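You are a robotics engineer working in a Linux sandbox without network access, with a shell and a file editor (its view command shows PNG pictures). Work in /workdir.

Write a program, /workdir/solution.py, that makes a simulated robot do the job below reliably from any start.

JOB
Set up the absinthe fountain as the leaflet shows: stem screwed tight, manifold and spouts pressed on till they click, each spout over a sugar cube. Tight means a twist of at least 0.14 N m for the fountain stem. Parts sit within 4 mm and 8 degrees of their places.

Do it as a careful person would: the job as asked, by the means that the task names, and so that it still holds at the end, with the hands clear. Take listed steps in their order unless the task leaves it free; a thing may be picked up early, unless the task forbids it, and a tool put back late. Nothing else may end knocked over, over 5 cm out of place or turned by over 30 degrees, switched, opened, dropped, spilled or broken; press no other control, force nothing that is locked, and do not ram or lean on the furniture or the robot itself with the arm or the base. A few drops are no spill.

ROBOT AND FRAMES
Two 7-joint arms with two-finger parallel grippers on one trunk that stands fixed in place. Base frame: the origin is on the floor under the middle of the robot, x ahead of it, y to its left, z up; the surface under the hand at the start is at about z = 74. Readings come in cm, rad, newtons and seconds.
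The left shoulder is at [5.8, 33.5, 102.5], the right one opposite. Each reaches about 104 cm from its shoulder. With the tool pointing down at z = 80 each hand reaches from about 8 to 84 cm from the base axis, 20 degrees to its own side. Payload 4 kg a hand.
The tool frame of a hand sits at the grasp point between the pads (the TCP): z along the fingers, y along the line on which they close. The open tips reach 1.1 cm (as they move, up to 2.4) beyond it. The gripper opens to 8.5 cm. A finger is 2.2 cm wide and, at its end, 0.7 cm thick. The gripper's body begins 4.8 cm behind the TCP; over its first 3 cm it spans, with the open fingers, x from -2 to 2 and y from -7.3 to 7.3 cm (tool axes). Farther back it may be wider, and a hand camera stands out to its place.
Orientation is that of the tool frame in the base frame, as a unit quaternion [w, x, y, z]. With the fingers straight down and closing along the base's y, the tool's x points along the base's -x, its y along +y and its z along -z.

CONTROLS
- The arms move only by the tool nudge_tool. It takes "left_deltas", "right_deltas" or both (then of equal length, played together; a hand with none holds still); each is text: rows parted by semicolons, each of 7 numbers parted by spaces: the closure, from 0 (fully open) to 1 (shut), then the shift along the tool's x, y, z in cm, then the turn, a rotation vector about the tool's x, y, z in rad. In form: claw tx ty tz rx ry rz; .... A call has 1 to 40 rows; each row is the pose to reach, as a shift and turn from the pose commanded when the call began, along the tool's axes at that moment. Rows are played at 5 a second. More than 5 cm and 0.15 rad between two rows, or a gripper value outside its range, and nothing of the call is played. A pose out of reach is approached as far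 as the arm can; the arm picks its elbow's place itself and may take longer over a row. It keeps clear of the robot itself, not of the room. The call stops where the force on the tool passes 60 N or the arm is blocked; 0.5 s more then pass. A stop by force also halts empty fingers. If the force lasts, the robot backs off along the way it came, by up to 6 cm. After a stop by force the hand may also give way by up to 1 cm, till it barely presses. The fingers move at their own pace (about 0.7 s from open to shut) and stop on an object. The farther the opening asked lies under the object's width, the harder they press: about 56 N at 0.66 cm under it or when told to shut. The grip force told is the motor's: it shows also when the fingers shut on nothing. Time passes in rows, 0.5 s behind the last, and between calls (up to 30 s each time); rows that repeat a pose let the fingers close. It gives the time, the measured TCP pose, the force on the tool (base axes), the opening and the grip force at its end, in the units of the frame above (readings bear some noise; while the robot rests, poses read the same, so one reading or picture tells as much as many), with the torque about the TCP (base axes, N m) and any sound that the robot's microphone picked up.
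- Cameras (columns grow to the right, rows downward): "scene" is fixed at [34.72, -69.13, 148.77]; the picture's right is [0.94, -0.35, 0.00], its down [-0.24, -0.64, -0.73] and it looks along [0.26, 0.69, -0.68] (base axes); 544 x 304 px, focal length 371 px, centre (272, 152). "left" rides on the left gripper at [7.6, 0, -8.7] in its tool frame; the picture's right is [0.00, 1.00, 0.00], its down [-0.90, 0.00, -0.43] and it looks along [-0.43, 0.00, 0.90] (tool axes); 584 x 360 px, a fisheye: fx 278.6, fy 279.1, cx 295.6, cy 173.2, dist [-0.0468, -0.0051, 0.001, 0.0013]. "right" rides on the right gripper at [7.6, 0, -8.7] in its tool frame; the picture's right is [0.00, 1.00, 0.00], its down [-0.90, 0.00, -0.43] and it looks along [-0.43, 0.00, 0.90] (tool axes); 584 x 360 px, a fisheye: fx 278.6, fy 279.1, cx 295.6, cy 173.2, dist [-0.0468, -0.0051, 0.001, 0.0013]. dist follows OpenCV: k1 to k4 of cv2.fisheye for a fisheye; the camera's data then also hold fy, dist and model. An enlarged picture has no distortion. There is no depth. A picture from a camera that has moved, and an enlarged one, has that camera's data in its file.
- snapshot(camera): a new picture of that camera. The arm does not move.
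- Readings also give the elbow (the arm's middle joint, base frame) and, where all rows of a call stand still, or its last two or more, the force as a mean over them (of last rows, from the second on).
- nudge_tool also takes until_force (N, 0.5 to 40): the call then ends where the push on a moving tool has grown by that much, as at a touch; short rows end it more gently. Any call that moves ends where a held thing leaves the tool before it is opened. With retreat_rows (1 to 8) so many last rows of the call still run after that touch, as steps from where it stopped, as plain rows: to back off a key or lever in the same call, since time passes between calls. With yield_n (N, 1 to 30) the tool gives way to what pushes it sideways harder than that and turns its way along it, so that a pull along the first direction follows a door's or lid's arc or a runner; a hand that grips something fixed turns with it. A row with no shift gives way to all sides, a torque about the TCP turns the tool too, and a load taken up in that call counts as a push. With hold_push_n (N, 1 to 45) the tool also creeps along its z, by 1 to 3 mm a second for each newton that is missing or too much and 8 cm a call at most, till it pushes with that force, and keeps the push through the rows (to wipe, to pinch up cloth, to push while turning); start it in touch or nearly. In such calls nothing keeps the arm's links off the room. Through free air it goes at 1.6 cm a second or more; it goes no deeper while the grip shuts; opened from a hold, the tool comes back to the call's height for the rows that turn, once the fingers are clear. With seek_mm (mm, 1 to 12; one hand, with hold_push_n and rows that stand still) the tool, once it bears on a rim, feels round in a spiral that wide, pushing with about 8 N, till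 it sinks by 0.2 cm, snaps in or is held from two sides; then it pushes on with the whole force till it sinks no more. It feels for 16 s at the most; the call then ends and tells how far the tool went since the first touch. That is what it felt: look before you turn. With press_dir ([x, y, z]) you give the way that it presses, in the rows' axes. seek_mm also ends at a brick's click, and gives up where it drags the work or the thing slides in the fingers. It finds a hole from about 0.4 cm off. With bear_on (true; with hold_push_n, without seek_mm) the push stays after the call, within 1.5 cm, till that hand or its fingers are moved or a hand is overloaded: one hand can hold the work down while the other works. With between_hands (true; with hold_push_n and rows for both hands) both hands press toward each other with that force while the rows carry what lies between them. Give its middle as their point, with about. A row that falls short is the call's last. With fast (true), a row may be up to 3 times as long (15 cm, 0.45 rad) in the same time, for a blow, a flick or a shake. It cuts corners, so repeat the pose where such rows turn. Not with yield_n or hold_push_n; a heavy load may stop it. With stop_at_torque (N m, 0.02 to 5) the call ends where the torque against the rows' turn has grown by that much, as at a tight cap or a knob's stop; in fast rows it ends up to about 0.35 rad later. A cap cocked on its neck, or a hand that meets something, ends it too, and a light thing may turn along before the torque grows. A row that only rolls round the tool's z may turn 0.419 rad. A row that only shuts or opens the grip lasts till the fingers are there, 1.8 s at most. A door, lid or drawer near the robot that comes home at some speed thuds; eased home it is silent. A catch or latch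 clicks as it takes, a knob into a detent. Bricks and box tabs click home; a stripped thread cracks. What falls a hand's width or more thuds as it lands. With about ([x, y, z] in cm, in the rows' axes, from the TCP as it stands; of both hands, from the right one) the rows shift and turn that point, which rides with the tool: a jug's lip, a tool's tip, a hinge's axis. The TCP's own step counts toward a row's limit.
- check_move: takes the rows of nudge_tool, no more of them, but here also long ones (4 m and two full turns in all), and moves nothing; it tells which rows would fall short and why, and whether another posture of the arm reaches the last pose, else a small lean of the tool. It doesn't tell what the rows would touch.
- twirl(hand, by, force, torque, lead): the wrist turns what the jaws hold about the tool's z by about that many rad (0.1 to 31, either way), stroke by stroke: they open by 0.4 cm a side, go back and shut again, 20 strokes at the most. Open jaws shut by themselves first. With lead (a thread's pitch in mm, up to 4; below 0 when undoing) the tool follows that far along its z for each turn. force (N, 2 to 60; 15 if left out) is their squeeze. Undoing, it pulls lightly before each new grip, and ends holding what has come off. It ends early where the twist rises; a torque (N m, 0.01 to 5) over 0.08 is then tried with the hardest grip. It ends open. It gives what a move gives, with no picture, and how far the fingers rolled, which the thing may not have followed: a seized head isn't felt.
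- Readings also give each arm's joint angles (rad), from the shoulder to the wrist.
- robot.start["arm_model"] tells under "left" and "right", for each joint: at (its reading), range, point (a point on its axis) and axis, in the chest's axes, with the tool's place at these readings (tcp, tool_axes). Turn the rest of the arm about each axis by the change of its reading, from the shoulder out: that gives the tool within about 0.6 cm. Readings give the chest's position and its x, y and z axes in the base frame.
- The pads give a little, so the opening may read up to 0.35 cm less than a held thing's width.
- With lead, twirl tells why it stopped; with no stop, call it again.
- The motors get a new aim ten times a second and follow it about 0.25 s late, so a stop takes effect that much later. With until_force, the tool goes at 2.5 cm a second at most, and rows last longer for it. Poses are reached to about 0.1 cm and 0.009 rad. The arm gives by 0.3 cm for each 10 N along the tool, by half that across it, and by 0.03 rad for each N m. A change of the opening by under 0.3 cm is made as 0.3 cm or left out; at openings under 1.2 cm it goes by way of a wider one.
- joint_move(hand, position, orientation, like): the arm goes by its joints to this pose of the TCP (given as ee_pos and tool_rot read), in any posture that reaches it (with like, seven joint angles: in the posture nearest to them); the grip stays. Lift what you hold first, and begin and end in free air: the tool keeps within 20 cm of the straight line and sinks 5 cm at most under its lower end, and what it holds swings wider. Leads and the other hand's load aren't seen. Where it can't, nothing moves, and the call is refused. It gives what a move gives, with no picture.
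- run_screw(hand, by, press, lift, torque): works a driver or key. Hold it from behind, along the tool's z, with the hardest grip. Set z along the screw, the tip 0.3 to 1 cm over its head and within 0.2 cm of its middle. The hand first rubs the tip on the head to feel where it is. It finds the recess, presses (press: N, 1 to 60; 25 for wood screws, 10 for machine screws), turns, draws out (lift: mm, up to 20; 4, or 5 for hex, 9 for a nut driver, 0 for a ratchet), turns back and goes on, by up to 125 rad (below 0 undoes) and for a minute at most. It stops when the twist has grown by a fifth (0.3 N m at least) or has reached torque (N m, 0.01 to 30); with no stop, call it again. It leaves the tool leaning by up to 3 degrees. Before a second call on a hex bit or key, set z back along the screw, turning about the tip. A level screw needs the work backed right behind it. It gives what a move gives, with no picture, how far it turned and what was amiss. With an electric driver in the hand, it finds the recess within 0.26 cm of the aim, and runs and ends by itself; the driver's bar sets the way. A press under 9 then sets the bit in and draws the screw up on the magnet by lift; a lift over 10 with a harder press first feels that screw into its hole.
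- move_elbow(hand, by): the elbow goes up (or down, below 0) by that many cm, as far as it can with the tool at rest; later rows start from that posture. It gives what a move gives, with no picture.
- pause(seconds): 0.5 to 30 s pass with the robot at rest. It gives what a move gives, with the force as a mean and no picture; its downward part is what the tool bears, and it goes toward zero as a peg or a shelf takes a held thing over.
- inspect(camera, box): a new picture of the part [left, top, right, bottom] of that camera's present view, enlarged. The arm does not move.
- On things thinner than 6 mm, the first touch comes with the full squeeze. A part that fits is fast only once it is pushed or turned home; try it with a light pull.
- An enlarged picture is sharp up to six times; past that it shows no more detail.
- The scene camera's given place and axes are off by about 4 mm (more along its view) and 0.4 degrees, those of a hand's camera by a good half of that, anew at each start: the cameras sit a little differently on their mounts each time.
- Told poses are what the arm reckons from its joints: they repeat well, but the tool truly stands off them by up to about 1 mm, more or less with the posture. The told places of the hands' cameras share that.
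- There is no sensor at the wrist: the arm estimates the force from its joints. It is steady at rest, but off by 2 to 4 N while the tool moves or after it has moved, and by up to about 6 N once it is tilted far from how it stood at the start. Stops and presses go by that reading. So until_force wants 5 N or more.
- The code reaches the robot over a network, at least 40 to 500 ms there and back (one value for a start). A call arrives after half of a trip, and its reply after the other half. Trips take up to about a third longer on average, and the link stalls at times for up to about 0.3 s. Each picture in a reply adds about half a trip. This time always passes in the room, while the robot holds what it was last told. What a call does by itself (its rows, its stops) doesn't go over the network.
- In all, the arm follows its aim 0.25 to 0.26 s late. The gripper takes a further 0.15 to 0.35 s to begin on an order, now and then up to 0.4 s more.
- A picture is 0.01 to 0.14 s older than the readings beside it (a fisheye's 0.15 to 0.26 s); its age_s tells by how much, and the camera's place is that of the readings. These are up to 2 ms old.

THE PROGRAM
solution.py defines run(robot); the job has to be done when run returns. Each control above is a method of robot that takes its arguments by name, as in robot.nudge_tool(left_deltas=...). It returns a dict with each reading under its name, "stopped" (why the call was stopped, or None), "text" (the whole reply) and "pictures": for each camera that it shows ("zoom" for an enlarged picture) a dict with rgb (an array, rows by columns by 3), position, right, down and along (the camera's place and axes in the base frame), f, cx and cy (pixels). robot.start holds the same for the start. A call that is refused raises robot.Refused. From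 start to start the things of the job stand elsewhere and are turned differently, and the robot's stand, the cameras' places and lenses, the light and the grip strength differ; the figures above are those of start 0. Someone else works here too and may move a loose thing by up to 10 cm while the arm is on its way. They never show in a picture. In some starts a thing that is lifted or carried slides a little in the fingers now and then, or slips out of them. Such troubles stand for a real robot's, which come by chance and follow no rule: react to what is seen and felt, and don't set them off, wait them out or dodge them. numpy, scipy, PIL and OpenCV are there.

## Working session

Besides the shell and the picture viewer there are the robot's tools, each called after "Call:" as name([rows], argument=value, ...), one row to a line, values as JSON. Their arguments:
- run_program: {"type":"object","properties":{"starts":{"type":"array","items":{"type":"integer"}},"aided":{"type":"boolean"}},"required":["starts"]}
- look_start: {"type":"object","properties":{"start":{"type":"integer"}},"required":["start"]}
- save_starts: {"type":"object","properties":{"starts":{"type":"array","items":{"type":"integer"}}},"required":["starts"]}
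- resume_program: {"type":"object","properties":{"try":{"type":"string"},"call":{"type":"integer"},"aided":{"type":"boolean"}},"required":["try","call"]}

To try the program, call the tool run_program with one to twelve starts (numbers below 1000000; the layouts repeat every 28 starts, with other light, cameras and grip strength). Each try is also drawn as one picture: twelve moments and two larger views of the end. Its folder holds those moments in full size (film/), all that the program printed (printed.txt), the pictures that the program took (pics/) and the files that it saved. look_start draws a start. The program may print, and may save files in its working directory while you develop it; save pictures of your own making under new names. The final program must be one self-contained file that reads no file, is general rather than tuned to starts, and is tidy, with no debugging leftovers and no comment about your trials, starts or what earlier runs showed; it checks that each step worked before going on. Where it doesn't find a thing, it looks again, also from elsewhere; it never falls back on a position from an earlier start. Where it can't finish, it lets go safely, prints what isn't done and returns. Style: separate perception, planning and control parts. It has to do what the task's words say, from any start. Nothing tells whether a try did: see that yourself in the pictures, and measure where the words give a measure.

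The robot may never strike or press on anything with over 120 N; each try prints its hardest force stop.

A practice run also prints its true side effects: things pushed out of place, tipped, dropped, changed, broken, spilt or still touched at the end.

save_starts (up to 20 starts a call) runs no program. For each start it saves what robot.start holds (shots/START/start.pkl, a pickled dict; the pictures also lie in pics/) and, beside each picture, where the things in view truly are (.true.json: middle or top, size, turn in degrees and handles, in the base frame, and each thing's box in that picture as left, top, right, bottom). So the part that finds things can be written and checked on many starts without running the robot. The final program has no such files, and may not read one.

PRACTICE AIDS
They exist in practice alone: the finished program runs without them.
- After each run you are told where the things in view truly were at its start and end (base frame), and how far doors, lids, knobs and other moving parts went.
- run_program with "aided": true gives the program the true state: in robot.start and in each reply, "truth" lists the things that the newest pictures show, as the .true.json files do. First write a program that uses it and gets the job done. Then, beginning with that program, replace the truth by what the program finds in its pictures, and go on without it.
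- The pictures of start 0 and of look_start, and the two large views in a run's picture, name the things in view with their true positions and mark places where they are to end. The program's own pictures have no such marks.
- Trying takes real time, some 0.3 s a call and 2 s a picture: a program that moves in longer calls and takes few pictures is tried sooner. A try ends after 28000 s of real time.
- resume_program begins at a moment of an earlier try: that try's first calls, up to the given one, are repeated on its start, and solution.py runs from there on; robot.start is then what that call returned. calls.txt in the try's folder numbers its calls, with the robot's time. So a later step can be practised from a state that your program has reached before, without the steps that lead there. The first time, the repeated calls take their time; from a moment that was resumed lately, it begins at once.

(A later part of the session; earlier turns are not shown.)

```bash
cd /workdir; cat src/30_plan.py src/35_grasps.py
```

```text
# ----------------------------------------------------------------- planning

FULL_GAP = 8.5
BACK, RISE = 8.0, 6.0
LEANS = (0, 0.26, 0.52, 0.7)


def tip_reach(gap):
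    """How far the fingertips stand beyond the TCP at an opening."""
    return np.interp(gap, [0, 2, 4, 6, 7.5, FULL_GAP], [2.45, 2.46, 2.28, 1.93, 1.5, 1.13])


def hand_balls(gap):
    """Balls (x, y, z, radius) in the tool frame that cover the hand."""
    tip, half = tip_reach(gap), gap / 2
    finger = [(x, half + out, tip - back, radius) for x in (-0.65, 0, 0.65)
              for out, back, radius in ((0.35, 0.4, 0.45), (0.65, 1.2, 0.7))]
    finger += [(0, half + 0.6, tip - 2.4, 1.15), (0, half + 0.8, tip - 3.8, 1.4), (0, half + 1.9, tip - 5.2, 1.4),
               (0, half * 0.55 + 3.6, -5.8, 1.6), (0, half * 0.25 + 4.9, -7.9, 1.8)]
    body = [(0, 0, -6.6, 2.2), (0, 0, -10.0, 3.9), (8.0, 0, -9.8, 2.2), (5.0, 0, -11.5, 1.8), (-4.2, 0, -10.0, 2.8)]
    body += [(5.6, y, -15.4, 2.6) for y in (-2.6, 0, 2.6)] + [(0, 0, -back, 4.8) for back in (14, 18, 22, 26, 31)]
    return np.array(finger + [(x, -y, z, r) for x, y, z, r in finger] + body)


def shells(balls):
    """Points all round each ball."""
    return balls[:, None, :3] + balls[:, None, 3:] * unit(np.array(list(itertools.product((-1, 0, 1), repeat=3))))


def finger_shells(gap):
    """Points round the parts of the hand that its own camera sees; the space between the pads stays free."""
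    balls = hand_balls(gap)
    balls = balls[balls[:, 2] > -7]
    points, side = shells(balls), np.sign(balls[:, 1:2])
    points[..., 1] += side * np.maximum(0, gap / 2 - side * points[..., 1])
    return points


class Kinematics:
    """An arm as shoulder, elbow and wrist, solved with the elbow up."""

    def __init__(self, model, chest):
        points, axes = np.array(model['point']), np.array(model['axis'])
        corners = np.array([points[1], points[3], points[5], model['tcp']])
        links = np.diff(corners, axis=0)
        self.shoulder = np.array(chest) + [points[0, 0], points[0, 1], points[1, 2]]
        self.lengths = np.linalg.norm(links, axis=1)
        self.signs = np.ones(7)
        self.signs[0] = np.sign(axes[0, 2])
        self.signs[2::2] = np.sign(np.sum(axes[2::2] * links, axis=1))
        self.limits = np.array(model['range']) + [0.12, -0.12]
        self.flange = np.eye(4)
        self.flange[:3, :3] = np.round(self.forward(model['at'])[0][:3, :3].T @ np.array(model['tool_axes']).T)

    def forward(self, joints):
        """The tool's pose and the places of shoulder, elbow and wrist."""
        q = self.signs * joints
        pose, places = shift(*self.shoulder), []
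        for k, length in enumerate(self.lengths):
            places.append(pose[:3, 3])
            pose = pose @ turn(z=q[2 * k]) @ turn(y=q[2 * k + 1]) @ shift(z=length)
        return pose @ turn(z=q[6]) @ self.flange, np.array(places)

    def span(self, bend):
        upper, fore, _ = self.lengths
        return np.sqrt(upper ** 2 + fore ** 2 + 2 * upper * fore * np.cos(bend))

    def wrist(self, pose):
        return pose[:3, 3] - self.lengths[2] * pose[:3, 2] - self.shoulder

    def solve(self, pose):
        """The joint angles for a tool pose, or None where it is out of reach."""
        upper, fore, _ = self.lengths
        wrist = self.wrist(pose)
        cosine = (wrist @ wrist - upper ** 2 - fore ** 2) / (2 * upper * fore)
        if abs(cosine) >= 1:
            return None
        bend, swing = np.arccos(cosine), np.arctan2(wrist[1], wrist[0])
        lean = np.arctan2(np.hypot(*wrist[:2]), wrist[2]) - np.arctan2(fore * np.sin(bend), upper + fore * cosine)
        rest = (turn(z=swing) @ turn(y=lean + bend)).T @ pose @ self.flange.T
        for flip in (1, -1):
            joints = self.signs * [swing, lean, 0, bend, np.arctan2(flip * rest[1, 2], flip * rest[0, 2]),
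                                   flip * np.arccos(np.clip(rest[2, 2], -1, 1)),
                                   np.arctan2(flip * rest[2, 1], -flip * rest[2, 0])]
            if abs(joints[4]) < 2.0 and np.all((joints > self.limits[:, 0]) & (joints < self.limits[:, 1])):
                return joints
        return None

    def raised(self, joints, height):
        """The posture with the tool higher up, and drawn in as far as the reach asks."""
        pose = lifted(self.forward(joints)[0], height)
        wrist = self.wrist(pose)
        room = np.sqrt(max(self.span(0.4) ** 2 - wrist[2] ** 2, 1.0))
        pose[:2, 3] -= wrist[:2] * max(0.0, 1 - room / np.hypot(*wrist[:2]))
        posture = self.solve(pose)
        return posture if posture is not None and np.abs(posture - joints).max() < 1.5 else None

    def balls(self, joints, gap, load=None):
        """Balls in the base frame that cover arm, hand and load (points in the tool frame)."""
        pose, (shoulder, elbow, wrist) = self.forward(joints)
        balls = hand_balls(gap)
        if load is not None:
            balls = np.vstack([balls, np.c_[load, np.full(len(load), 0.3)]])
        links = np.vstack([np.linspace(shoulder, elbow, 6)[2:], np.linspace(elbow, wrist, 5)])
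        return np.vstack([np.c_[apply(pose, balls[:, :3]), balls[:, 3]], np.c_[links, np.full(len(links), 5.5)]])


class Space:
    """What a hand has to keep clear of: things, the other arm and the table."""

    def __init__(self, things, balls=None, floor=TABLE):
        self.tree = cKDTree(np.vstack([[[0, 0, 0]]] + [thing.surface() for thing in things]))
        self.balls, self.floor = balls, floor

    def with_balls(self, balls):
        other = copy.copy(self)
        other.balls = balls
        return other

    def gaps(self, balls):
        """The room round each ball, the table left aside."""
        room = self.tree.query(balls[:, :3], distance_upper_bound=15)[0].clip(max=15) - balls[:, 3]
        if self.balls is not None:
            apart = np.linalg.norm(balls[:, None, :3] - self.balls[:, :3], axis=2) - self.balls[:, 3]
            room = np.minimum(room, apart.min(axis=1) - balls[:, 3])
        return room

    def clearance(self, balls):
        return min(self.gaps(balls).min(), (balls[:, 2] - balls[:, 3]).min() - self.floor)

    def hides(self, eye, point, spare):
        """Whether a thing stands in the line of sight, up to `spare` before its end."""
        ray = np.linspace(eye, point - unit(point - eye) * spare, 25)
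        return self.gaps(np.c_[ray, np.zeros(len(ray))]).min() < 1.5


def sweep(a, b):
    """Roughly how far the hand moves between two postures, in cm."""
    return np.abs(b - a) @ [40, 40, 20, 30, 15, 20, 10]


def over_table(tool):
    """Whether a tool pose is in the space over the table, where nothing unknown stands, and does not point up."""
    x, y, z = tool[:3, 3]
    return TABLE_LOW[0] < x < 84 and TABLE_LOW[1] + 6 < y < TABLE_HIGH[1] - 14 and z < TABLE + 54 and tool[2, 2] < 0.5


def grow_route(arm, start, goal, passable):
    """A route found by growing trees of short moves from both ends till they meet, or None."""
    def grow(tree, target, steps):
        route = min(tree, key=lambda route: sweep(route[-1], target))
        count = 1 + int(sweep(route[-1], target) / 25)
        for stop in np.linspace(route[-1], target, count + 1)[1:1 + steps]:
            if not (over_table(arm.forward(stop)[0]) and passable(route[-1], stop)):
                break
            route = route + [stop]
            tree.append(route)
        return route

    random, trees = np.random.default_rng(0), ([[start]], [[goal]])
    for k in range(600):
        target = random.normal(start + random.random() * (goal - start), [0.4, 0.4, 0, 0.4, 0.7, 0.7, 0.7])
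        near = grow(trees[k % 2], target.clip(*arm.limits.T), 2)
        far = grow(trees[1 - k % 2], near[-1], 40)
        if sweep(near[-1], far[-1]) < 1e-3:
            return (near + far[-2::-1])[::-1 if k % 2 else 1]
    return None


def plan_route(arm, start, goal, space, gap, load):
    """The postures to pass on the way to `goal`, each reached by a straight joint move, or None."""
    def room(joints):
        return space.clearance(arm.balls(joints, gap, load))

    ends = [(arm.forward(q)[0][:3, 3], room(q)) for q in (start, goal)]

    def passable(a, b):
        path = np.linspace(a, b, 4 + int(sweep(a, b) / 2))
        places = np.array([arm.forward(q)[0][:3, 3] for q in path])
        if places[:, 2].min() < min(places[0, 2], places[-1, 2]) - 3.0:
            return False
        if np.linalg.norm(places - np.linspace(places[0], places[-1], len(path)), axis=1).max() > 14:
            return False
        return all(room(q) >= min([3.0] + [free - 0.3 + 0.2 * np.linalg.norm(place - end) for end, free in ends])
                   for q, place in zip(path, places))

    overhead = itertools.product((4, 8, 14, 22, 30), ((0.5,), (0, 1), (0, 0.5, 1), (0, 0.25, 0.5, 0.75, 1)))
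    for height, shares in [(0, ()), *overhead]:
        stops = [arm.raised(start + share * (goal - start), height) for share in shares]
        route = [start] + [stop for stop in stops if stop is not None] + [goal]
        if all(passable(a, b) for a, b in itertools.pairwise(route)):
            return route[1:]
    route = grow_route(arm, start, goal, passable)
    if route is None:
        return None
    kept = [0]
    while kept[-1] < len(route) - 1:
        here = kept[-1]
        kept.append(next((k for k in range(len(route) - 1, here, -1) if passable(route[here], route[k])), here + 1))
    return [route[k] for k in kept[1:]]


def plan_view(arm, joints, point, height, space, gap, load=None):
    """A tool pose that looks down on `point` from `height` above it, or None."""
    out = unit((point - arm.shoulder) * [1, 1, 0])
    options = []
    for lean, yaw in itertools.product((0.2, 0.4, 0.6, 0.0, -0.25), around(12)):
        tool = shift(*point) @ turn(*np.cross(out, UP) * lean) @ turn(z=yaw) @ DOWN @ shift(z=-height / np.cos(lean))
        posture = arm.solve(tool)
        if posture is not None and posture[3] > 0.4 and space.clearance(arm.balls(posture, gap, load)) > 2:
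            hidden = space.hides(apply(tool, CAMERA_MOUNT[:3, 3]), point, 9)
            cost = 6 * abs(lean - 0.15) + abs(posture[6]) + 0.2 * np.abs(posture - joints).max() + 4 * hidden
            options.append((cost, tool))
    return min(options, key=lambda option: option[0])[1] if options else None


def plan_lookout(arm, tool, point, space, gap, load):
    """A pose near `tool` from which the camera sees `point` past the load."""
    outward, axis = unit(tool[:3, 0] * [1, 1, 0]), shift(*point)
    for margin, back, rise, yaw, aside in itertools.product((1.2, 0), (6, 3, 0), (RISE, RISE + 4), (0, 0.6, -0.6),
                                                            (0, 3.5, -3.5)):
        way = rise * UP - back * outward + aside * np.cross(UP, outward)
        lookout = axis @ turn(z=yaw) @ shift(*way) @ inverse(axis) @ tool
        posture = arm.solve(lookout)
        sightline = np.linspace(CAMERA_MOUNT[:3, 3], apply(inverse(lookout), point), 40)
        if (posture is not None and cKDTree(load).query(sightline)[0].min() > margin
                and space.clearance(arm.balls(posture, gap, load)) > 2):
            return lookout
    return lifted(tool, RISE)


@dataclass(eq=False)
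class Grasp:
    """A way to hold a thing: `pose` is the tool's in the thing's frame."""
    pose: np.ndarray
    width: float
    squeeze: float
    opening: float
    cost: float
    fits: bool


def pinches(frame, width, depth, pitches, squeeze=1.0, spare=2.0, cost=0.0, fits=True):
    """Grasps that close along the y of `frame`, their tips `depth` beyond its origin, each leaning by a pitch."""
    return [Grasp(frame @ turn(y=pitch) @ shift(z=depth - tip_reach(width)), width, squeeze,
                  min(FULL_GAP, width + spare), cost + 3 * abs(pitch), fits and abs(pitch) < 0.55) for pitch in pitches]


def touches(frames, gap):
    """Ways to set the fingertips, `gap` apart, on the origin of each frame; leaning, they touch with their corners."""
    return [Grasp(frame @ turn(y=pitch) @ shift(1.1 * bool(pitch), 0, -tip_reach(gap)), gap, 0, gap, 5 * pitch, True)
            for frame in frames for pitch in LEANS[:3]]


def from_above(height, yaw=0.0):
    return shift(z=height) @ turn(z=yaw) @ DOWN


def from_aside(height, width, depth, pitches=LEANS[:3], yaws=(0,), **options):
    """Grasps across a thing's axis, with the camera toward its foot or its top; they serve to turn it upright."""
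    return [grasp for yaw, roll in itertools.product(yaws, (0, np.pi)) for grasp in pinches(
        shift(z=height) @ turn(z=yaw) @ turn(y=np.pi / 2) @ turn(z=roll), width, depth, pitches, fits=False, **options)]


def from_below(height, width, depth):
    return pinches(shift(z=height), width, depth, LEANS[:3], fits=False)


def spout_grasps():
    """By the head from above, best with the nozzle toward the camera; from the flanks as it lies."""
    grasps = []
    for yaw in (0, np.pi):
        grasps += pinches(shift(x=0.45) @ from_above(0.8, yaw), 1.4, 0.42, (0, 0.17, -0.17), spare=1.4,
                          cost=0.0 if yaw else 2.0)
        for side, pitch in itertools.product((1, -1), LEANS[:3]):
            flank = turn(x=side * np.pi / 2) @ turn(z=yaw)
            across = flank @ turn(z=np.pi / 2)
            depth = (0.6 - 1.1 * np.sin(pitch)) / np.cos(pitch)
            lead = (across @ turn(y=pitch))[2, 2]
            grasps += pinches(shift(VALVE_OFFSET, 0, 1.18) @ flank, 2.53, depth, [pitch], fits=False)
            grasps += pinches(shift(3.045, 0, 0.1 + lead) @ across, 7.49, depth, [pitch], cost=1.0, fits=False)
    return grasps


def seal_grasps():
    """By the wall, which keeps the ring round; one that lies on its side may be squashed to turn it."""
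    return (pinches(shift(y=1.8) @ from_above(2.75), 1.1, 0.55, LEANS[:3], squeeze=0.45, spare=1.2)
            + pinches(shift(0, 1.6, 0.25), 0.8, 0.6, LEANS[:3], squeeze=0.45, spare=1.3, fits=False)
            + from_aside(1.3, 2.6, 1.1, [0], squeeze=0.3, spare=3.6, cost=4.0))


GRASPS = {
    STEM: pinches(from_above(10.95), 2.76, 2.1, [0]) + [
        grasp for depth, cost in ((1.3, 0), (0.85, 0.5), (0.6, 1))
        for grasp in from_aside(5.4, 2.6, depth, spare=2.4, cost=cost)],
    GLASS: pinches(from_above(8.5), 5.6, 1.6, LEANS, squeeze=0.5) + from_aside(3.2, 3.3, 1.0, squeeze=0.6, spare=3.0),
    GRILLE: pinches(from_above(1.3), 5.72, 0.6, LEANS) + from_below(0.9, 5.72, 0.3),
    CUBE: (pinches(from_above(1.0), 1.6, 0.65, [0], 0.35, 1.0)
           + pinches(from_above(1.15), 1.6, 0.45, LEANS[1:3], 0.35, 1.0)),
    MANIFOLD: ([grasp for yaw in around(24)[:12] for grasp in pinches(from_above(4.2, yaw), 4.78, 1.1, LEANS[:3])]
               + from_aside(4.2, 4.78, 1.0, (-0.26, 0, 0.26), [np.pi / 2]) + from_below(2.9, 4.78, 0.9)),
    SPOUT: spout_grasps(),
    SEAL: seal_grasps(),
    GLOBE: pinches(from_above(10.4), 5.64, 0.7, LEANS, squeeze=0.5),
    LID: pinches(from_above(3.25), 1.8, 0.8, LEANS) + from_aside(0.95, 5.8, 1.0, (-0.52, -0.26, 0.26, 0.52)),
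}
TOUCHES = {
    MANIFOLD: touches([from_above(5.0, yaw) for yaw in around(12)[:6]], 3.75),
    SPOUT: touches([shift(x=0.45) @ from_above(1.26, yaw) for yaw in (0, np.pi)], 0.0),
    SEAL: touches([from_above(3.0)], 2.9),
}


@dataclass(eq=False)
class Stance:
    """An arm with a grasp on a thing at `pose`."""
    cost: float
    arm: Kinematics
    grasp: Grasp
    pose: np.ndarray

    @property
    def tool(self):
        return self.pose @ self.grasp.pose


def poses_alike(kind, pose):
    """The poses in which a thing looks and sits as in this one."""
    return [pose @ turn(z=angle) for angle in around(round(2 * np.pi / kind.period) if kind.period else 24)]


def strain(arm, tool, grasp, space):
    """How awkward it is to come to a tool pose and to lift from it; infinite where it can't be done."""
    tips = [(x, side * (grasp.width / 2 + y), tip_reach(grasp.width))
            for x in (-1.1, 1.1) for y in (0, 0.7) for side in (-1, 1)]
    if tool[2, 2] > (0.4 if tool[2, 3] > TABLE + 12 else -0.6) or apply(tool, tips)[:, 2].min() < TABLE + 0.1:
        return np.inf
    postures = []
    for pose in (lifted(tool, RISE), tool, tool @ shift(z=-BACK)):
        postures.append(arm.solve(pose))
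        if postures[-1] is None or np.abs(postures[-1] - postures[0]).max() > 1.0:
            return np.inf
    balls = arm.balls(postures[1], grasp.opening)
    if (balls[:, 2] - balls[:, 3]).min() < TABLE - 0.05:
        return np.inf
    ways = [0 * UP, 2 * UP, RISE * UP, *np.outer((-2, -5, -BACK), tool[:3, 2])]
    room = space.gaps(np.vstack([balls + [*way, 0] for way in ways])).min()
    if room < 0.05:
        return np.inf
    hidden = space.hides(apply(tool @ shift(z=-BACK), CAMERA_MOUNT[:3, 3]), apply(tool, [0, 0, 2]), 7)
    bend = min(posture[3] for posture in postures)
    return 1.5 * max(0, 1.8 - room) + 5 * max(0, 0.6 - bend) + 0.15 * abs(postures[1][6]) + hidden


def stances(holds, kind, pose, space):
    """The best stance on a thing at `pose` for each (arm, grasp) that has one."""
    found = {}
    for arm, grasp in holds:
        best = min((Stance(grasp.cost + strain(arm, alike @ grasp.pose, grasp, space), arm, grasp, alike)
                    for alike in poses_alike(kind, pose)), key=lambda stance: stance.cost)
        if best.cost < np.inf:
            found[arm, grasp] = best
    return found


def plan_meeting(kind, give, take, space):
    """Where one arm holds a thing out for the other to take: both their stances, or None.

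    A thing held from its side is offered upright, one held from below with its top toward the other hand.
    """
    heading = give.grasp.pose[:3, 2]
    if give.arm is take.arm or heading[2] < -0.6:
        return None
    attitudes = [turn(z=-np.arctan2(heading[1], heading[0]))]
    if heading[2] > 0.6:
        attitudes = [turn(y=np.pi / 2) @ turn(z=spin) for spin in around(4)]
    side = np.sign(give.arm.shoulder[1])
    options = []
    places = itertools.product((16, 22, 28), (40, 48), (0, -10, 10, -20), (0.2, 0.7))
    for (z, x, y, forward), attitude in itertools.product(places, attitudes):
        pose = shift(x, y, TABLE + z) @ turn(z=side * (forward - np.pi / 2)) @ attitude
        postures = [give.arm.solve(pose @ give.grasp.pose @ shift(z=-back)) for back in (0, BACK)]
        if any(posture is None for posture in postures) or np.abs(postures[0] - postures[1]).max() > 1:
            continue
        balls = give.arm.balls(postures[0], give.grasp.width, apply(inverse(give.grasp.pose), kind.surface[::5]))
        if min(space.clearance(balls), space.clearance(give.arm.balls(postures[1], give.grasp.opening))) < 4:
            continue
        beside = space.with_balls(give.arm.balls(postures[0], give.grasp.width))
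        for taken in stances([(take.arm, take.grasp)], kind, pose, beside).values():
            options.append((Stance(0, give.arm, give.grasp, pose), taken))
        if len(options) > 3:
            break
    return min(options, key=lambda pair: pair[1].cost, default=None)


@dataclass
class Transfer:
    """A pick and a placing, with a handover between them if `meeting` is given."""
    pick: Stance
    place: Stance
    meeting: tuple = None
    final: bool = True


def join(kind, picks, places, space):
    """The easiest transfer from one of the picks to one of the places, or None."""
    pairs = sorted(itertools.product(picks.values(), places.values()), key=lambda pair: pair[0].cost + pair[1].cost)
    for pick, place in pairs:
        if pick.arm is place.arm and pick.grasp is place.grasp:
            return Transfer(pick, place)
    for pick, place in pairs:
        meeting = plan_meeting(kind, pick, place, space)
        if meeting:
            return Transfer(pick, place, meeting)
    return None


def free_poses(kind, rest, space):
    """Poses in which a thing rests on the table with room all round; the handiest first."""
    spots = np.array([(x, y, TABLE + 1, kind.radius) for x in range(36, 68, 4) for y in range(-32, 44, 4)], float)
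    room = space.gaps(spots)
    order = np.argsort(0.1 * np.hypot(spots[:, 0] - 42, spots[:, 1]) - room.clip(max=5))
    yaws = around(6) if kind.period or abs(rest[2, 2]) < 0.9 else [0]
    return [shift(*spots[k, :2], TABLE) @ turn(z=yaw) @ rest for k in order if room[k] > 1.5 for yaw in yaws][:90]


def plan_setting_aside(arm, grasp, kind, space):
    """A stance in which an arm can put what it holds on the table."""
    for rest in [*kind.rests, shift(z=-kind.surface[:, 2].min())]:
        for pose in free_poses(kind, rest, space)[:30]:
            for stance in stances([(arm, grasp)], kind, pose, space).values():
                return stance
    raise Trouble(f'there is no room to put the {kind.name} down')


def plan_transfer(arms, thing, goal, space, misgivings):
    """The next transfer that brings a thing to `goal`: there itself, or to a place on the table on the way.

    `misgivings` counts how often each (arm, grasp) has been tried in vain.
    """
    kind = thing.kind
    holds = list(itertools.product(arms, GRASPS[kind]))
    picks = stances(holds, kind, thing.pose, space)
    places = stances([hold for hold in holds if hold[1].fits], kind, goal, space)
    if not picks:
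        raise Lost(thing, f'no hand gets at the {kind.name}')
    if not places:
        raise Trouble(f'no hand gets at the place of the {kind.name}')
    for hold, stance in [*picks.items(), *places.items()]:
        stance.cost += 0.4 * misgivings[hold] ** 2
    transfer = join(kind, picks, places, space)
    if transfer:
        return transfer
    for rest in sorted(kind.rests, key=lambda rest: -rest[2, :3] @ thing.pose[2, :3]):
        for pose in free_poses(kind, rest, space):
            puts = stances(picks, kind, pose, space)
            if puts and join(kind, stances(holds, kind, pose, space), places, space):
                hold = min(puts, key=lambda hold: picks[hold].cost + puts[hold].cost)
                return Transfer(picks[hold], puts[hold], final=False)
    raise Trouble(f'there is no way to bring the {kind.name} to its place')
```

```bash
cd /workdir; cat src/40_control.py; cat dev/debug.py; cat tools/cl.py tools/lib.py; ls runs | tail -10
```

```text
# ------------------------------------------------------------------ control

GIVE = 0.13  # How far at most the tool stays behind its aim for each newton on it.


class Hand:
    """One arm with its gripper and its camera."""

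    def __init__(self, robot, side, readings):
        self.robot, self.side, self.readings = robot, side, readings
        self.arm = Kinematics(robot.start['arm_model'][side], robot.start['chest position'])
        self.outward = np.sign(self.arm.shoulder[1])
        self.home = shift(33, 46 * self.outward, TABLE + 32) @ turn(z=0.9 * self.outward) @ DOWN
        self.aim = self.pose
        self.claw = float(np.clip(1 - self.gap / FULL_GAP, 0, 1))
        self.mount_error, self.calibrated = np.eye(4), False
        self.held = self.hold = self.grasp = None
        self.clicked = False

    def read(self, name):
        return np.array(self.readings[f'{self.side}_{name}'], float)

    @property
    def pose(self):
        w, x, y, z = self.read('tool_rot')
        pose = shift(*self.read('ee_pos'))
        pose[:3, :3] = Rotation.from_quat([x, y, z, w]).as_matrix()
        return pose

    @property
    def gap(self):
        return float(self.read('finger_gap'))

    @property
    def joints(self):
        return self.read('joint angles')

    @property
    def force(self):
        return self.read('contact_force')

    def load(self):
        """Points of the held thing in the tool frame."""
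        return None if self.held is None else apply(self.hold, self.held.kind.surface[::5])

    def tool_for(self, pose):
        """The tool pose that puts the held thing at `pose`."""
        return pose @ inverse(self.hold)

    def balls(self):
        return self.arm.balls(self.joints, self.gap, self.load())

    def feels(self, grasp):
        """Whether the fingers are closed on something as wide as the grasp expects."""
        return abs(self.gap - grasp.width) < 0.55 and self.read('gripper_force') > 1.5

    def call(self, control, **arguments):
        try:
            reply = getattr(self.robot, control)(**arguments)
        except self.robot.Refused as refusal:
            raise Refusal(f'{control} was refused: {refusal}') from None
        self.readings.update(reply)
        self.clicked |= 'snap' in str(reply.get('heard'))
        if self.held is not None:
            thing = self.held
            thing.pose = self.pose @ self.hold
            if not self.feels(self.grasp):
                self.held, self.aim = None, self.pose
                raise Lost(thing, f'the {thing.kind.name} slipped out of the {self.side} hand')
        return reply

    def play(self, poses, **options):
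        """Plays tool poses as rows, and keeps track of the commanded pose."""
        steps = [inverse(self.aim) @ pose for pose in poses]
        rows = [[self.claw, *step[:3, 3], *rotation_vector(step)] for step in steps]
        text = '; '.join(' '.join(f'{value:.4f}' for value in row) for row in rows)
        reply = self.call('nudge_tool', **{f'{self.side}_deltas': text}, **options)
        reached = distance(self.pose, poses[-1]) < 1.5 + GIVE * np.linalg.norm(self.force)
        self.aim = poses[-1] if reached and not reply['stopped'] else self.pose
        return reply

    def line(self, target, step=2.0, **options):
        """Moves the tool straight toward a pose, and tells whether nothing stopped it."""
        way = inverse(self.aim) @ target
        spin = rotation_vector(way)
        count = int(min(40, 1 + max(np.linalg.norm(way[:3, 3]) / step, np.linalg.norm(spin) / 0.1)))
        shares = np.arange(1, count + 1) / count
        poses = [self.aim @ shift(*way[:3, 3] * share) @ turn(*spin * share) for share in shares]
        return not self.play(poses, **options)['stopped']

    def move(self, target, step=2.0, **options):
        if not self.line(target, step, **options) or distance(self.pose, target) > 0.5:
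            raise Trouble(f'the {self.side} hand did not get where it should')

    def grip(self, gap, sink=0.0):
        self.claw = float(np.clip(1 - gap / FULL_GAP, 0, 1))
        self.play([lifted(self.aim, -depth) for depth in (np.linspace(0, sink, 7) if sink else [0])])

    def take(self, thing, grasp):
        """Closes the fingers on a thing."""
        self.grip(grasp.width - grasp.squeeze)
        if not self.feels(grasp):
            self.grip(grasp.opening)
            raise Lost(thing, f'the {self.side} fingers did not close on the {thing.kind.name}')
        self.held, self.hold, self.grasp = thing, inverse(self.pose) @ thing.pose, grasp

    def release(self):
        """Lets go; a finger in the seal's bore comes free of the rubber by sliding a little deeper."""
        depth, self.held = 0.4 * (self.held.kind is SEAL and self.grasp.fits), None
        self.grip(self.grasp.opening, depth)

    def withdraw(self, target):
        """Moves out to a pose; fingers that come off something can end the first try early."""
        if not self.line(target):
            self.line(target)

    def back_off(self):
        self.withdraw(self.aim @ shift(z=-BACK))

    def swing(self, joints, pose=None, splits=2):
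        """Moves by the joints to a posture; a move that is refused is split in two."""
        pose = self.arm.forward(joints)[0] if pose is None else pose
        x, y, z, w = Rotation.from_matrix(pose[:3, :3]).as_quat().tolist()
        try:
            reply = self.call('joint_move', hand=self.side, position=pose[:3, 3].tolist(),
                              orientation=[w, x, y, z], like=joints.tolist())
        except Refusal:
            if not splits:
                raise
            self.swing((self.joints + joints) / 2, None, splits - 1)
            self.swing(joints, pose, splits - 1)
            return
        self.aim = self.pose if reply['stopped'] else pose
        if reply['stopped']:
            raise Trouble(f'the {self.side} arm was stopped on its way: {reply["stopped"]}')

    def travel(self, target, space):
        """Goes to a tool pose by a way that is clear."""
        goal = self.arm.solve(target)
        route = None if goal is None else plan_route(self.arm, self.joints, goal, space, self.gap, self.load())
        if route is None:
            raise NoWay(f'the {self.side} arm finds no clear way')
        for stop in route[:-1]:
            self.swing(stop)
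        self.swing(goal, target)

    def approach(self, target):
        """Moves toward a pose, and tells whether it got there without meeting anything."""
        return self.line(target, step=0.5, until_force=9) or distance(self.pose, target) < 0.2

    def touch_down(self, target):
        """Lowers the tool gently toward a pose, till it touches."""
        self.line(target, step=0.15, until_force=6)

    def press(self, limit, leeway=0.6):
        """Presses down till a click or till the force is at its limit; then eases off.

        The tool gives way sideways, and stops when it is led aside by more than `leeway`.
        """
        free, start = self.force, self.pose
        self.touch_down(lifted(self.aim, -2.0))
        for _ in range(18):
            x, y, push = self.force - free
            if self.clicked or push > limit or np.linalg.norm((self.pose - start)[:2, 3]) > leeway:
                break
            self.play([shift(0.015 * x, 0.015 * y, -min(0.4, 0.03 * (limit + 4 - push))) @ self.aim] * 3)
        self.line(self.pose, step=0.4)

    def twirl(self, torque, lead):
        """Turns what stands between the fingers for some strokes, and tells whether the twist rose to `torque`."""
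        reply = self.call('twirl', hand=self.side, by=25, force=20, torque=torque, lead=lead)
        self.aim = self.pose
        return 'rose to the torque' in str(reply['stopped'])

    def view(self, picture, covers):
        fingers = apply(self.pose, finger_shells(self.gap))
        return View(picture, self.pose, self.mount_error, np.vstack([fingers, shells(covers)]))

    def snapshot(self, covers):
        return self.view(self.call('snapshot', camera=self.side)['pictures'][self.side], covers)

    def inspect(self, point, radius, covers):
        """An enlarged view of what lies within `radius` of a point."""
        lens = Lens(self.robot.start['pictures'][self.side], self.pose @ CAMERA_MOUNT)
        half = np.clip(lens.focal[0] * radius / np.linalg.norm(point - lens.eye), 30, 170)
        centre = lens.project(point).clip(half, lens.size - 1 - half)
        box = np.r_[centre - half, centre + half].round().astype(int).tolist()
        return self.view(self.call('inspect', camera=self.side, box=box)['pictures']['zoom'], covers)



# ---- dev only: logging
import time as _time, pickle as _pickle, traceback as _tb, sys as _sys
np.set_printoptions(precision=2,suppress=True,linewidth=200)
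def LOG(*a):
    with open('log.txt','a') as f: f.write(' '.join(map(str,a))+'\n')
_print=print
def print(*a): LOG('!!',*a);_print(*a)
_call=Hand.call
_N=[0];_TRUTH=[[]];_REC=[]
_f=lambda v,n=2:' '.join(f'{x:.{n}f}' for x in v)
def _logged(s,control,**kw):
    _N[0]+=1;got=[]
    class R:
        Refused=s.robot.Refused
        def __getattr__(_,n):
            def g(**k): r=getattr(real,n)(**k);got.append(r);return r
            return g
    real=s.robot;s.robot=R()
    try: return _call(s,control,**kw)
    except Trouble as e:
        LOG('#'+str(_N[0]),s.side[0],control,'TROUBLE',e);raise
    finally:
        s.robot=real
        if got:
            r=got[0]
            if control in('snapshot','inspect'):
                _TRUTH[0]=r.get('truth') or []
                if r.get('heard'): LOG(f"#{_N[0]} {control} heard: {r['heard']}")
            else:
                extra=[l for l in r['text'].split('\n') if not l.startswith(('t:','left_','right_','chest','left joints','right joints'))]
                extra=[l.replace("the force on the tool changed by as much as was asked; the commanded pose now lies on the row's line, as far along as the tool got","UNTIL")[:330] for l in extra]
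                o=' '.join(f'{k}={v}' for k,v in kw.items() if k not in('hand','position','orientation','like') and 'deltas' not in k)
                LOG(f"#{_N[0]} {r.get('t')} {s.side[0]} {control[:5]} {o} p={_f(s.pose[:3,3])} F={_f(s.force,1)} g={s.gap}/{s.read('gripper_force')} {' | '.join(extra)}")
Hand.call=_logged
_LONG={'base':'fountain base','glass':'absinthe glass','grille':'sugar grille','cube':'sugar cube','spout':'drip spout','seal':'rubber seal','globe':'water globe','lid':'fountain lid','stem':'fountain stem','manifold':'manifold'}
_BOX={'base':(0,0,1.5),'glass':(0,0,4.4),'grille':(0,0,.85),'cube':(0,0,.8),'spout':(3.125,0,.475),'seal':(0,0,1.5),'globe':(0,0,5.5),'lid':(0,0,2.05),'stem':(0,0,6.2),'manifold':(0,0,2.5)}
def _vs(kind,pose):
    c=apply(pose,_BOX[kind.name]);ts=[t for t in _TRUTH[0] if t['name']==_LONG[kind.name]]
    o=f'c={_f(c)} tilt={np.degrees(tilt_of(pose)):.1f} yaw={np.degrees(yaw_of(pose)):.1f}'
    if ts:
        t=min(ts,key=lambda t:np.linalg.norm(c-t['centre']));o+=f" | TRUE d={_f(c-t['centre'])} tilt={t['tilt']} yaw={t['yaw']} z={t['foot_top_z']}"
    return o
def _note(kind,pose,P,s,v,doubt,pivot,who,extra=''):
    LOG(f"#{_N[0]}    {who[1]}/{who[0]} {kind.name} s={s:.2f} (was {judge(kind,pose,[v])[0]:.2f}{extra}) moved {_f(apply(P,kind.middle)-apply(pose,kind.middle))} {np.degrees(np.linalg.norm(rotation_vector(P@inverse(pose)))):.1f}deg",_vs(kind,P))
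    im=v.rgb[:,:,::-1].copy();im[~v.valid]//=2
    for u in v.project(kind.edges(P,v.eye)[0]): cv2.circle(im,(int(u[0]*16),int(u[1]*16)),14,(0,0,255),-1,cv2.LINE_AA,4)
    cv2.putText(im,f'{_N[0]} {who[1]} {s:.2f}',(4,24),0,0.8,(0,255,255),2);cv2.imwrite(f'v{_N[0]:04d}.jpg',im)
    _REC.append(dict(n=_N[0],who=who,kind=kind.name,pose=pose,P=P,s=s,doubt=doubt,pivot=pivot,truth=[t for t in _TRUTH[0] if t['name']==_LONG[kind.name]],
        view={k:(cv2.imencode('.png',np.uint8(x))[1] if k in('rgb','valid') else x) for k,x in v.__dict__.items() if k not in('edges','colours')}))
_fit=fit;_LAST=[]
def fit(kind,pose,views,doubt,pivot=None):
    P,s=_fit(kind,pose,views,doubt,pivot);_LAST.append(s)
    who=[_sys._getframe(k).f_code.co_name for k in(1,2)]
    if who[0].startswith(('sight','tell')): _note(kind,pose,P,s,views[0],doubt,pivot,who)
    return P,s
_fs=fit_sparingly
def fit_sparingly(kind,pose,views,doubts,pivot,*m):
    _LAST.clear();P,s=_fs(kind,pose,views,doubts,pivot,*m)
    _note(kind,pose,P,s,views[0],doubts,pivot,[_sys._getframe(k).f_code.co_name for k in(1,2)],' '+'/'.join(f'{x:.2f}' for x in _LAST))
    return P,s
_pt=plan_transfer
def plan_transfer(arms,thing,*a,**k):
    T=_pt(arms,thing,*a,**k);nm=lambda st:'LR'[int(st.arm.shoulder[1]<0)]+f'{st.cost:.1f} w{st.grasp.width} tilt {180-np.degrees(tilt_of(st.tool)):.0f}'
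    LOG('== plan',thing.kind.name,_f(thing.middle,1),nm(T.pick),'meet' if T.meeting else '>',nm(T.place),'final' if T.final else 'relay',_f(T.place.pose[:3,3],1));return T
_id=Overview.identify
def _identify(s,wanted,*a):
    r=_id(s,wanted,*a)
    if wanted: LOG('== found',len(r),'of',sum(wanted.values()),[(t.kind.name,_f(t.middle,1),round(np.degrees(tilt_of(t.pose)))) for t in r])
    return r
Overview.identify=_identify
_run=run
def run(robot):
    t=_time.time()
    try: _run(robot)
    except Exception: LOG(_tb.format_exc());_print(_tb.format_exc()[-600:])
    LOG('== real',round(_time.time()-t),'calls',_N[0]);_pickle.dump(_REC,open('rec.pkl','wb'))
#!/usr/bin/env python3
# cl.py RUN kind [maxlines] [regex]: compact log of the steps of one kind
import sys,re,glob
run,kind=sys.argv[1:3];mx=int(sys.argv[3]) if len(sys.argv)>3 else 40;rx=sys.argv[4] if len(sys.argv)>4 else '.'
on=False;n=0
for l in open(glob.glob(f'/workdir/runs/{run}')[-1]+'/log.txt'):
    l=l.rstrip()
    if l.startswith('== plan'): on=l.split()[2]==kind or kind=='all';n=0
    if not on: continue
    m=re.match(r'#(\d+)\s+(\w+)/(\w+) (\w+) s=(\S+) \(was (.*?)\) moved (\S+ \S+ \S+) (\S+)deg c=(\S+ \S+ \S+) tilt=(\S+) yaw=(\S+)(?: \| TRUE d=(\S+ \S+ \S+) tilt=(\S+) yaw=(\S+) z=\[(\S+),)?',l)
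    if m:
        g=m.groups();o=f"{g[0]} {g[1][:6]}/{g[2][6:10]} {g[3][:4]} {g[4]}({g[5]}) mv {g[6]} {g[7]} t{g[9]}"+(f" |d {g[11]} t{g[12]} z{g[14]}" if g[11] else '')
        o=o.replace('0.','.')
    else:
        m=re.match(r'#(\d+) \S+ (\w) (\w+) (.*?) ?p=(\S+ \S+ \S+) F=(\S+ \S+ \S+) g=(\S+) ?(.*)',l)
        if m:
            g=m.groups();ex=re.sub(r'stopped in row \d+ \(\w+ hand\): ','',g[7])[:70]
            if not(ex or 'until_force=6' in g[3] or 'until_force=8' in g[3] or abs(float(g[5].split()[2]))>6 or rx=='ALL'): continue
            o=f"{g[0]} {g[1]} {g[3].replace('until_force=','uf')[:8]} p {g[4]} F {g[5]} g{g[6]} {ex}"
        else: o=l[:150]
    if rx!='ALL' and not re.search(rx,o): continue
    n+=1
    if n<=mx: print(o)
import sys,time;sys.path[:0]=['/workdir/tools']
from data import *
from mont import mont
for _f in ('00_head','10_shapes','20_see','30_plan','35_grasps'): exec(compile(open(f'/workdir/src/{_f}.py').read(),f'/workdir/src/{_f}.py','exec'))
np.set_printoptions(precision=2,suppress=True,linewidth=200)
KINDS={k.name:k for k in (BASE,STEM,GLASS,GRILLE,CUBE,MANIFOLD,SPOUT,SEAL,GLOBE,LID,BLOCK,LEAFLET)}
def true_pose(t):
    k=KINDS[SHORT[t['name']]];z=76 if k is CUBE else TABLE
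    return k,shift(*t['centre'][:2],z)@turn(z=np.radians(t['yaw']))@k.rests[0]
def view_of(r,err=np.eye(4)): return View(r['pic'],r['tool'],err,apply(r['tool'],finger_shells(r['gap'])))
def draw(view,kind,pose,im=None,scale=1,col=(0,0,255)):
    if im is None:
        im=view.rgb[:,:,::-1].copy();im[~view.valid]//=2
        if scale!=1: im=cv2.resize(im,None,fx=scale,fy=scale,interpolation=cv2.INTER_CUBIC)
    P,T,W=kind.edges(pose,view.eye)
    for u,w in zip((view.project(P)+0.5)*scale-0.5,W): cv2.circle(im,(int(u[0]*16),int(u[1]*16)),14,col if w>0.6 else (255,128,0),-1,cv2.LINE_AA,4)
    return im
def doubt_of(k,s=0.35,a=0.08): return [s,s,0,0,0,a if k.period or abs(k.rests[0][2,2])<0.9 else 0]
def fits(name):
    for o in pickle.load(open('/workdir/tmp/fits.pkl','rb')):
        if o['kind']==name:
            o['r']['pic']['rgb']=cv2.imdecode(o['r']['pic']['rgb'],1);o['v']=view_of(o['r'],o['E']);yield o
def recs(run):
    R=pickle.load(open(glob.glob(f'/workdir/runs/{run}*')[-1]+'/rec.pkl','rb'))
    for r in R:
        v=View.__new__(View);v.__dict__.update(r['view']);v.rgb=cv2.imdecode(v.rgb,1);v.valid=cv2.imdecode(v.valid,0)>0;r['v']=v
    return R
def remask(v,gap):
    pic=dict(f=v.focal[0],cx=v.centre[0],cy=v.centre[1],rgb=v.rgb,right=v.pose[:3,0],down=v.pose[:3,1],along=v.pose[:3,2],position=v.pose[:3,3])
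    return View(pic,v.tool,np.eye(4),apply(v.tool,finger_shells(gap)))
040_start84
040_start85
041_start69
041_start86
041_start87
041_start88
041_start89
041_start90
041_start91
041_start92
```

```bash
cd /workdir; python3 tools/cl.py 041_start92 seal 90 . | cut -c1-170
```

```text
== plan seal 55.0 -12.5 75.5 L0.0 w1.1 tilt 0 > L1.8 w1.1 tilt 0 final 43.6 13.0 89.4
358 sight_/ seal .91(.29) mv -.35 -.43 .00 .0 t.0 |d .07 -.05 .00 t0 z74.0
361 pick/betw seal .86(.86) mv .01 -.00 .00 .0 t.0 |d .08 -.05 .00 t0 z74.0
363 pick/betw seal .82(.62) mv .06 -.04 .00 .0 t.0 |d .04 .01 .00 t0 z74.0
367 sight_/ mani .62(.47) mv .10 .04 .00 .3 t.0 |d .12 -.02 .05 t0 z86.8
369 insert/held seal .82(.61 .82/.84) mv -.02 .04 .00 .0 t.3 |d .01 .03 .01 t0 z95.4
371 l uf6 p 42.76 11.51 96.54 F -0.6 0.6 0.5 g1.09/15.9 UNTIL
373 insert/held seal .84(.67 .80/.84) mv .02 -.01 .01 .7 t.9 |d .06 -.03 .04 t0 z92.4
375 l uf6 p 42.76 11.50 96.53 F -0.5 -0.2 0.9 g1.09/16.2 UNTIL
377 insert/held seal .85(.49 .78/.85) mv .09 -.09 .04 .7 t.6 |d -.00 .04 .05 t0 z92.4
379 l uf6 p 42.67 11.43 96.52 F -1.4 -0.2 1.0 g1.09/16.3 UNTIL
381 insert/held seal .83(.59 .79/.83) mv .04 .02 .00 .8 t1.0 |d .08 .02 .01 t0 z92.4
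383 l uf6 p 42.80 11.56 96.51 F -1.3 -0.1 1.1 g1.09/15.9 UNTIL
385 insert/held seal .83(.59 .78/.83) mv .06 -.02 -.00 .8 t.5 |d .06 -.05 .01 t0 z92.4
387 l uf6 p 42.67 11.48 96.51 F -0.8 -1.0 0.4 g1.09/16.1 UNTIL
389 insert/held seal .83(.63 .79/.83) mv .01 -.01 -.05 .8 t1.1 |d .04 .04 .03 t0 z92.4
391 l uf6 p 42.82 11.46 96.55 F -0.7 0.4 1.6 g1.09/15.8 UNTIL
393 insert/held seal .83(.70 .79/.83) mv .01 -.02 .02 .6 t.9 |d .07 -.04 -.03 t0 z92.4
395 l uf6 p 42.71 11.57 96.52 F -0.6 -0.1 0.1 g1.09/16.1 UNTIL
397 insert/held seal .84(.61 .79/.84) mv .03 -.05 -.01 .6 t.9 |d .09 -.06 -.00 t0 z92.4
399 l uf6 p 42.67 11.43 96.54 F -1.3 -0.1 -0.1 g1.09/15.8 UNTIL
401 insert/held seal .84(.64 .79/.84) mv .03 .01 .00 .7 t.5 |d .04 .07 .00 t0 z92.4
403 l uf6 p 42.84 11.49 96.51 F -1.5 0.1 1.0 g1.09/16.2 UNTIL
405 insert/held seal .84(.64 .79/.84) mv .04 -.04 .03 .6 t.6 |d .08 .04 -.02 t0 z92.4
407 l uf6 p 42.58 11.58 96.52 F -0.6 -0.6 0.8 g1.09/16.0 UNTIL
409 insert/held seal .84(.78 .78/.84) mv -.01 .01 .02 .9 t.9 |d .07 -.01 -.03 t0 z92.4
411 l uf6 p 42.86 11.38 96.53 F 0.8 0.9 0.2 g1.09/16.2 UNTIL
413 insert/held seal .84(.53 .76/.84) mv .05 .03 .04 .8 t.8 |d .03 .01 .02 t0 z92.4
415 l uf6 p 42.74 11.55 96.51 F -1.1 0.1 0.7 g1.09/16.1 UNTIL
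417 insert/held seal .85(.71 .76/.85) mv .02 .01 .02 1.0 t.9 |d .06 .03 -.00 t0 z92.4
419 l uf6 p 42.68 11.48 96.52 F -1.0 0.1 0.9 g1.09/15.6 UNTIL
421 insert/held seal .85(.61 .76/.85) mv -.03 -.02 .06 .8 t1.0 |d .02 .00 -.04 t1 z92.4
423 l uf6 p 42.78 11.44 96.53 F -1.3 1.2 1.8 g1.09/15.4 UNTIL
425 insert/held seal .84(.59 .77/.84) mv -.02 -.04 .02 .7 t.9 |d .06 -.02 .02 t1 z92.4
427 l uf6 p 42.66 11.56 96.36 F -1.0 -0.3 0.8 g1.09/16.6 UNTIL
428 l uf6 p 42.67 11.58 96.37 F -1.2 -0.4 1.3 g1.09/16.0 UNTIL
429 l  p 42.67 11.55 96.33 F -2.5 -0.1 7.9 g1.09/16.3 
430 l  p 42.55 11.42 96.11 F -4.9 -1.2 11.0 g1.13/17.3 
431 l  p 42.48 11.32 95.88 F -6.6 -2.7 13.8 g1.17/18.6 
434 insert/held seal .51(.41 .47/.51) mv .04 -.04 .15 3.1 t3.0 |d -.07 -.12 -.27 t13 z92.2
436 l uf6 p 42.70 11.42 96.13 F -1.2 0.2 0.9 g1.17/19.0 UNTIL
437 l uf6 p 42.70 11.41 96.14 F -1.0 0.2 2.0 g1.17/18.5 UNTIL
438 l  p 42.69 11.41 96.11 F -2.9 0.8 8.4 g1.17/18.9 
439 l  p 42.63 11.41 96.01 F -5.9 1.3 14.5 g1.17/19.2 
440 l  p 42.53 11.37 95.83 F -6.6 0.6 16.9 g1.21/19.7 
441 l  p 42.44 11.35 95.67 F -6.8 0.1 17.2 g1.21/20.7 
443 push_i/held seal .52(.45 .48/.52) mv .05 -.05 .03 2.5 t2.3 |d -.12 -.22 -.71 t21 z9.6
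448 press_/ seal .48(.38) mv .04 -.48 -.06 .0 t.0 |d .36 -.30 -.40 t29 z9.0
450 l uf6 p 43.79 12.72 96.79 F 0.4 -0.1 -0.9 g2.92/0.3 UNTIL
453 l  p 43.83 12.66 96.23 F -0.7 2.2 13.1 g3.04/2.5 
454 l  p 43.83 12.64 96.20 F -2.1 3.0 19.0 g3.08/4.8 
455 l  p 43.82 12.65 96.18 F -3.5 2.8 26.5 g3.12/6.5 
456 l  p 43.82 12.64 96.15 F -3.3 2.6 31.7 g3.2/8.9 
457 l  p 43.83 12.63 96.13 F -4.3 2.9 37.2 g3.24/10.1 
459 l  p 43.78 12.49 99.58 F -0.8 -0.2 1.6 g2.92/0.1 the held thing left the tool; the commanded pose is now the measured o
463 press_/ seal .47(.37) mv -.07 -.12 -.30 .0 t.0 |d .25 .15 -.93 t36 z89.8
465 l uf6 p 43.66 12.89 96.12 F -0.2 -0.3 1.2 g2.92/0.2 UNTIL
466 l  p 43.80 12.90 96.02 F -0.2 0.0 7.5 g2.92/0.4 
467 l  p 43.82 12.86 96.01 F -0.6 0.0 13.0 g2.96/2.4 
468 l  p 43.88 12.83 95.89 F 0.1 1.9 18.9 g3.0/2.4 
469 l  p 43.88 12.84 95.86 F -1.0 2.3 25.8 g3.04/4.0 
470 l  p 43.92 12.84 95.81 F -3.0 2.2 30.9 g3.04/5.8 
471 l  p 43.91 12.83 95.80 F -2.8 2.1 34.7 g3.08/5.5 
472 l  p 43.93 12.93 95.74 F -0.8 0.2 0.4 g2.92/0.2 the held thing left the tool; the commanded pose is now the measured o
478 press_/ seal .48(.39) mv -.26 .14 -.02 .0 t.0 |d -.04 .42 -1.06 t32 z89.9
480 r uf6 p 43.45 13.24 97.07 F 1.2 -1.2 1.4 g2.92/1.3 UNTIL
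482 r  p 43.44 13.28 97.03 F 0.5 -1.9 10.2 g2.92/2.1 
483 r  p 43.37 13.24 96.91 F -1.9 -4.6 15.1 g2.96/2.8 
484 r  p 43.30 13.11 96.74 F -3.2 -6.3 18.0 g3.0/4.4 
485 r  p 43.30 13.10 96.72 F -3.1 -6.6 23.7 g3.04/5.6 
486 r  p 43.30 13.09 96.70 F -3.7 -6.4 29.3 g3.12/7.5 
487 r  p 43.28 13.08 96.66 F -3.4 -5.3 33.0 g3.16/8.9 
488 r  p 43.28 13.07 96.64 F -3.4 -5.2 36.3 g3.2/10.1 
489 r  p 43.27 13.06 96.63 F -2.5 -4.3 36.9 g3.2/11.3 
490 r  p 43.27 13.06 96.62 F -2.3 -5.3 39.6 g3.24/12.4 
492 r  p 43.27 13.00 99.66 F 1.3 -1.5 -1.7 g2.89/0.1 the held thing left the tool; the commanded pose is now the measured o
494 look_o/ngs seal .51(.42 .47/.51/.49) mv .04 .04 -.50 2.2 t2.2 |d .16 .31 -.42 t31 z89.9
498 look_o/ngs seal .56(.32 .56/.59/.58) mv .12 -.65 .00 .0 t.0 |d .24 -.37 .08 t31 z89.9
501 look_o/ngs seal .46(.40 .46/.49/.47) mv -.26 .08 .00 .0 t.0 |d -.15 .35 .08 t31 z89.9
!! Setback: the seal does not sit as it should.
== plan seal 43.5 13.2 92.9 R0.0 w1.1 tilt 0 > R1.8 w1.1 tilt 0 final 43.7 13.1 89.4
506 sight_/ seal .47(.38) mv .35 .03 .00 .0 t.0 |d .20 .38 .08 t31 z89.9
508 r uf9 p 45.10 11.91 97.14 F -0.2 -1.4 -0.6 g2.38/0.0 UNTIL
!! Setback: the right hand met something on its way to the seal.
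== found 0 of 1 []
== found 0 of 1 []
== found 0 of 1 []
== found 0 of 1 []
== found 0 of 1 []
== found 0 of 1 []
!! Setback: a seal had to be looked for again.
== found 3 of 3 [('seal', '40.9 16.8 77.4', 79), ('globe', '81.9 -29.1 79.4', 0), ('lid', '40.8 -19.5 76.0', 0)]
!! Setback: no hand gets at the seal.
== found 1 of 1 [('seal', '45.3 16.4 76.7', 0)]
!! Setback: no hand gets at the seal.
== found 1 of 1 [('seal', '42.9 16.6 76.7', 0)]
== plan seal 42.9 16.6 76.7 L4.1 w1.1 tilt 30 > L3.5 w1.1 tilt 30 final 43.7 13.1 89.4
#704    sight_loose/<genexpr> seal s=0.06 (was 0.01 0.06/0.06) moved 0.23 -0.91 0.00 0.0deg c=43.16 15.68 76.70 tilt=0.0 yaw=45.0 | TRUE d=-0.44 2.88 
#704    sight_loose/<genexpr> seal s=0.06 (was 0.01 0.06/0.08) moved -0.51 -1.31 0.00 0.0deg c=42.41 15.28 76.70 tilt=180.0 yaw=45.0 | TRUE d=-1.19 2.
!! Setback: the seal is not where it was.
== found 0 of 1 []
== found 0 of 1 []
== found 0 of 1 []
== found 0 of 1 []
== found 0 of 1 []
== found 0 of 1 []
!! Setback: a seal had to be looked for again.
== found 2 of 3 [('globe', '81.9 -29.0 79.4', 0), ('lid', '40.7 -19.5 76.0', 0)]
== found 0 of 1 []
== found 0 of 1 []
== found 0 of 1 []
!! Setback: a seal had to be looked for again.
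== found 0 of 1 []
== found 1 of 1 [('seal', '41.0 16.7 77.4', 79)]
!! Setback: a seal had to be looked for again.
!! Setback: no hand gets at the seal.
!! Not done: a seal is not in its place.
!! Not done: a globe is not in its place.
!! Not done: a lid is not in its place.
== real 2943 calls 1018
```

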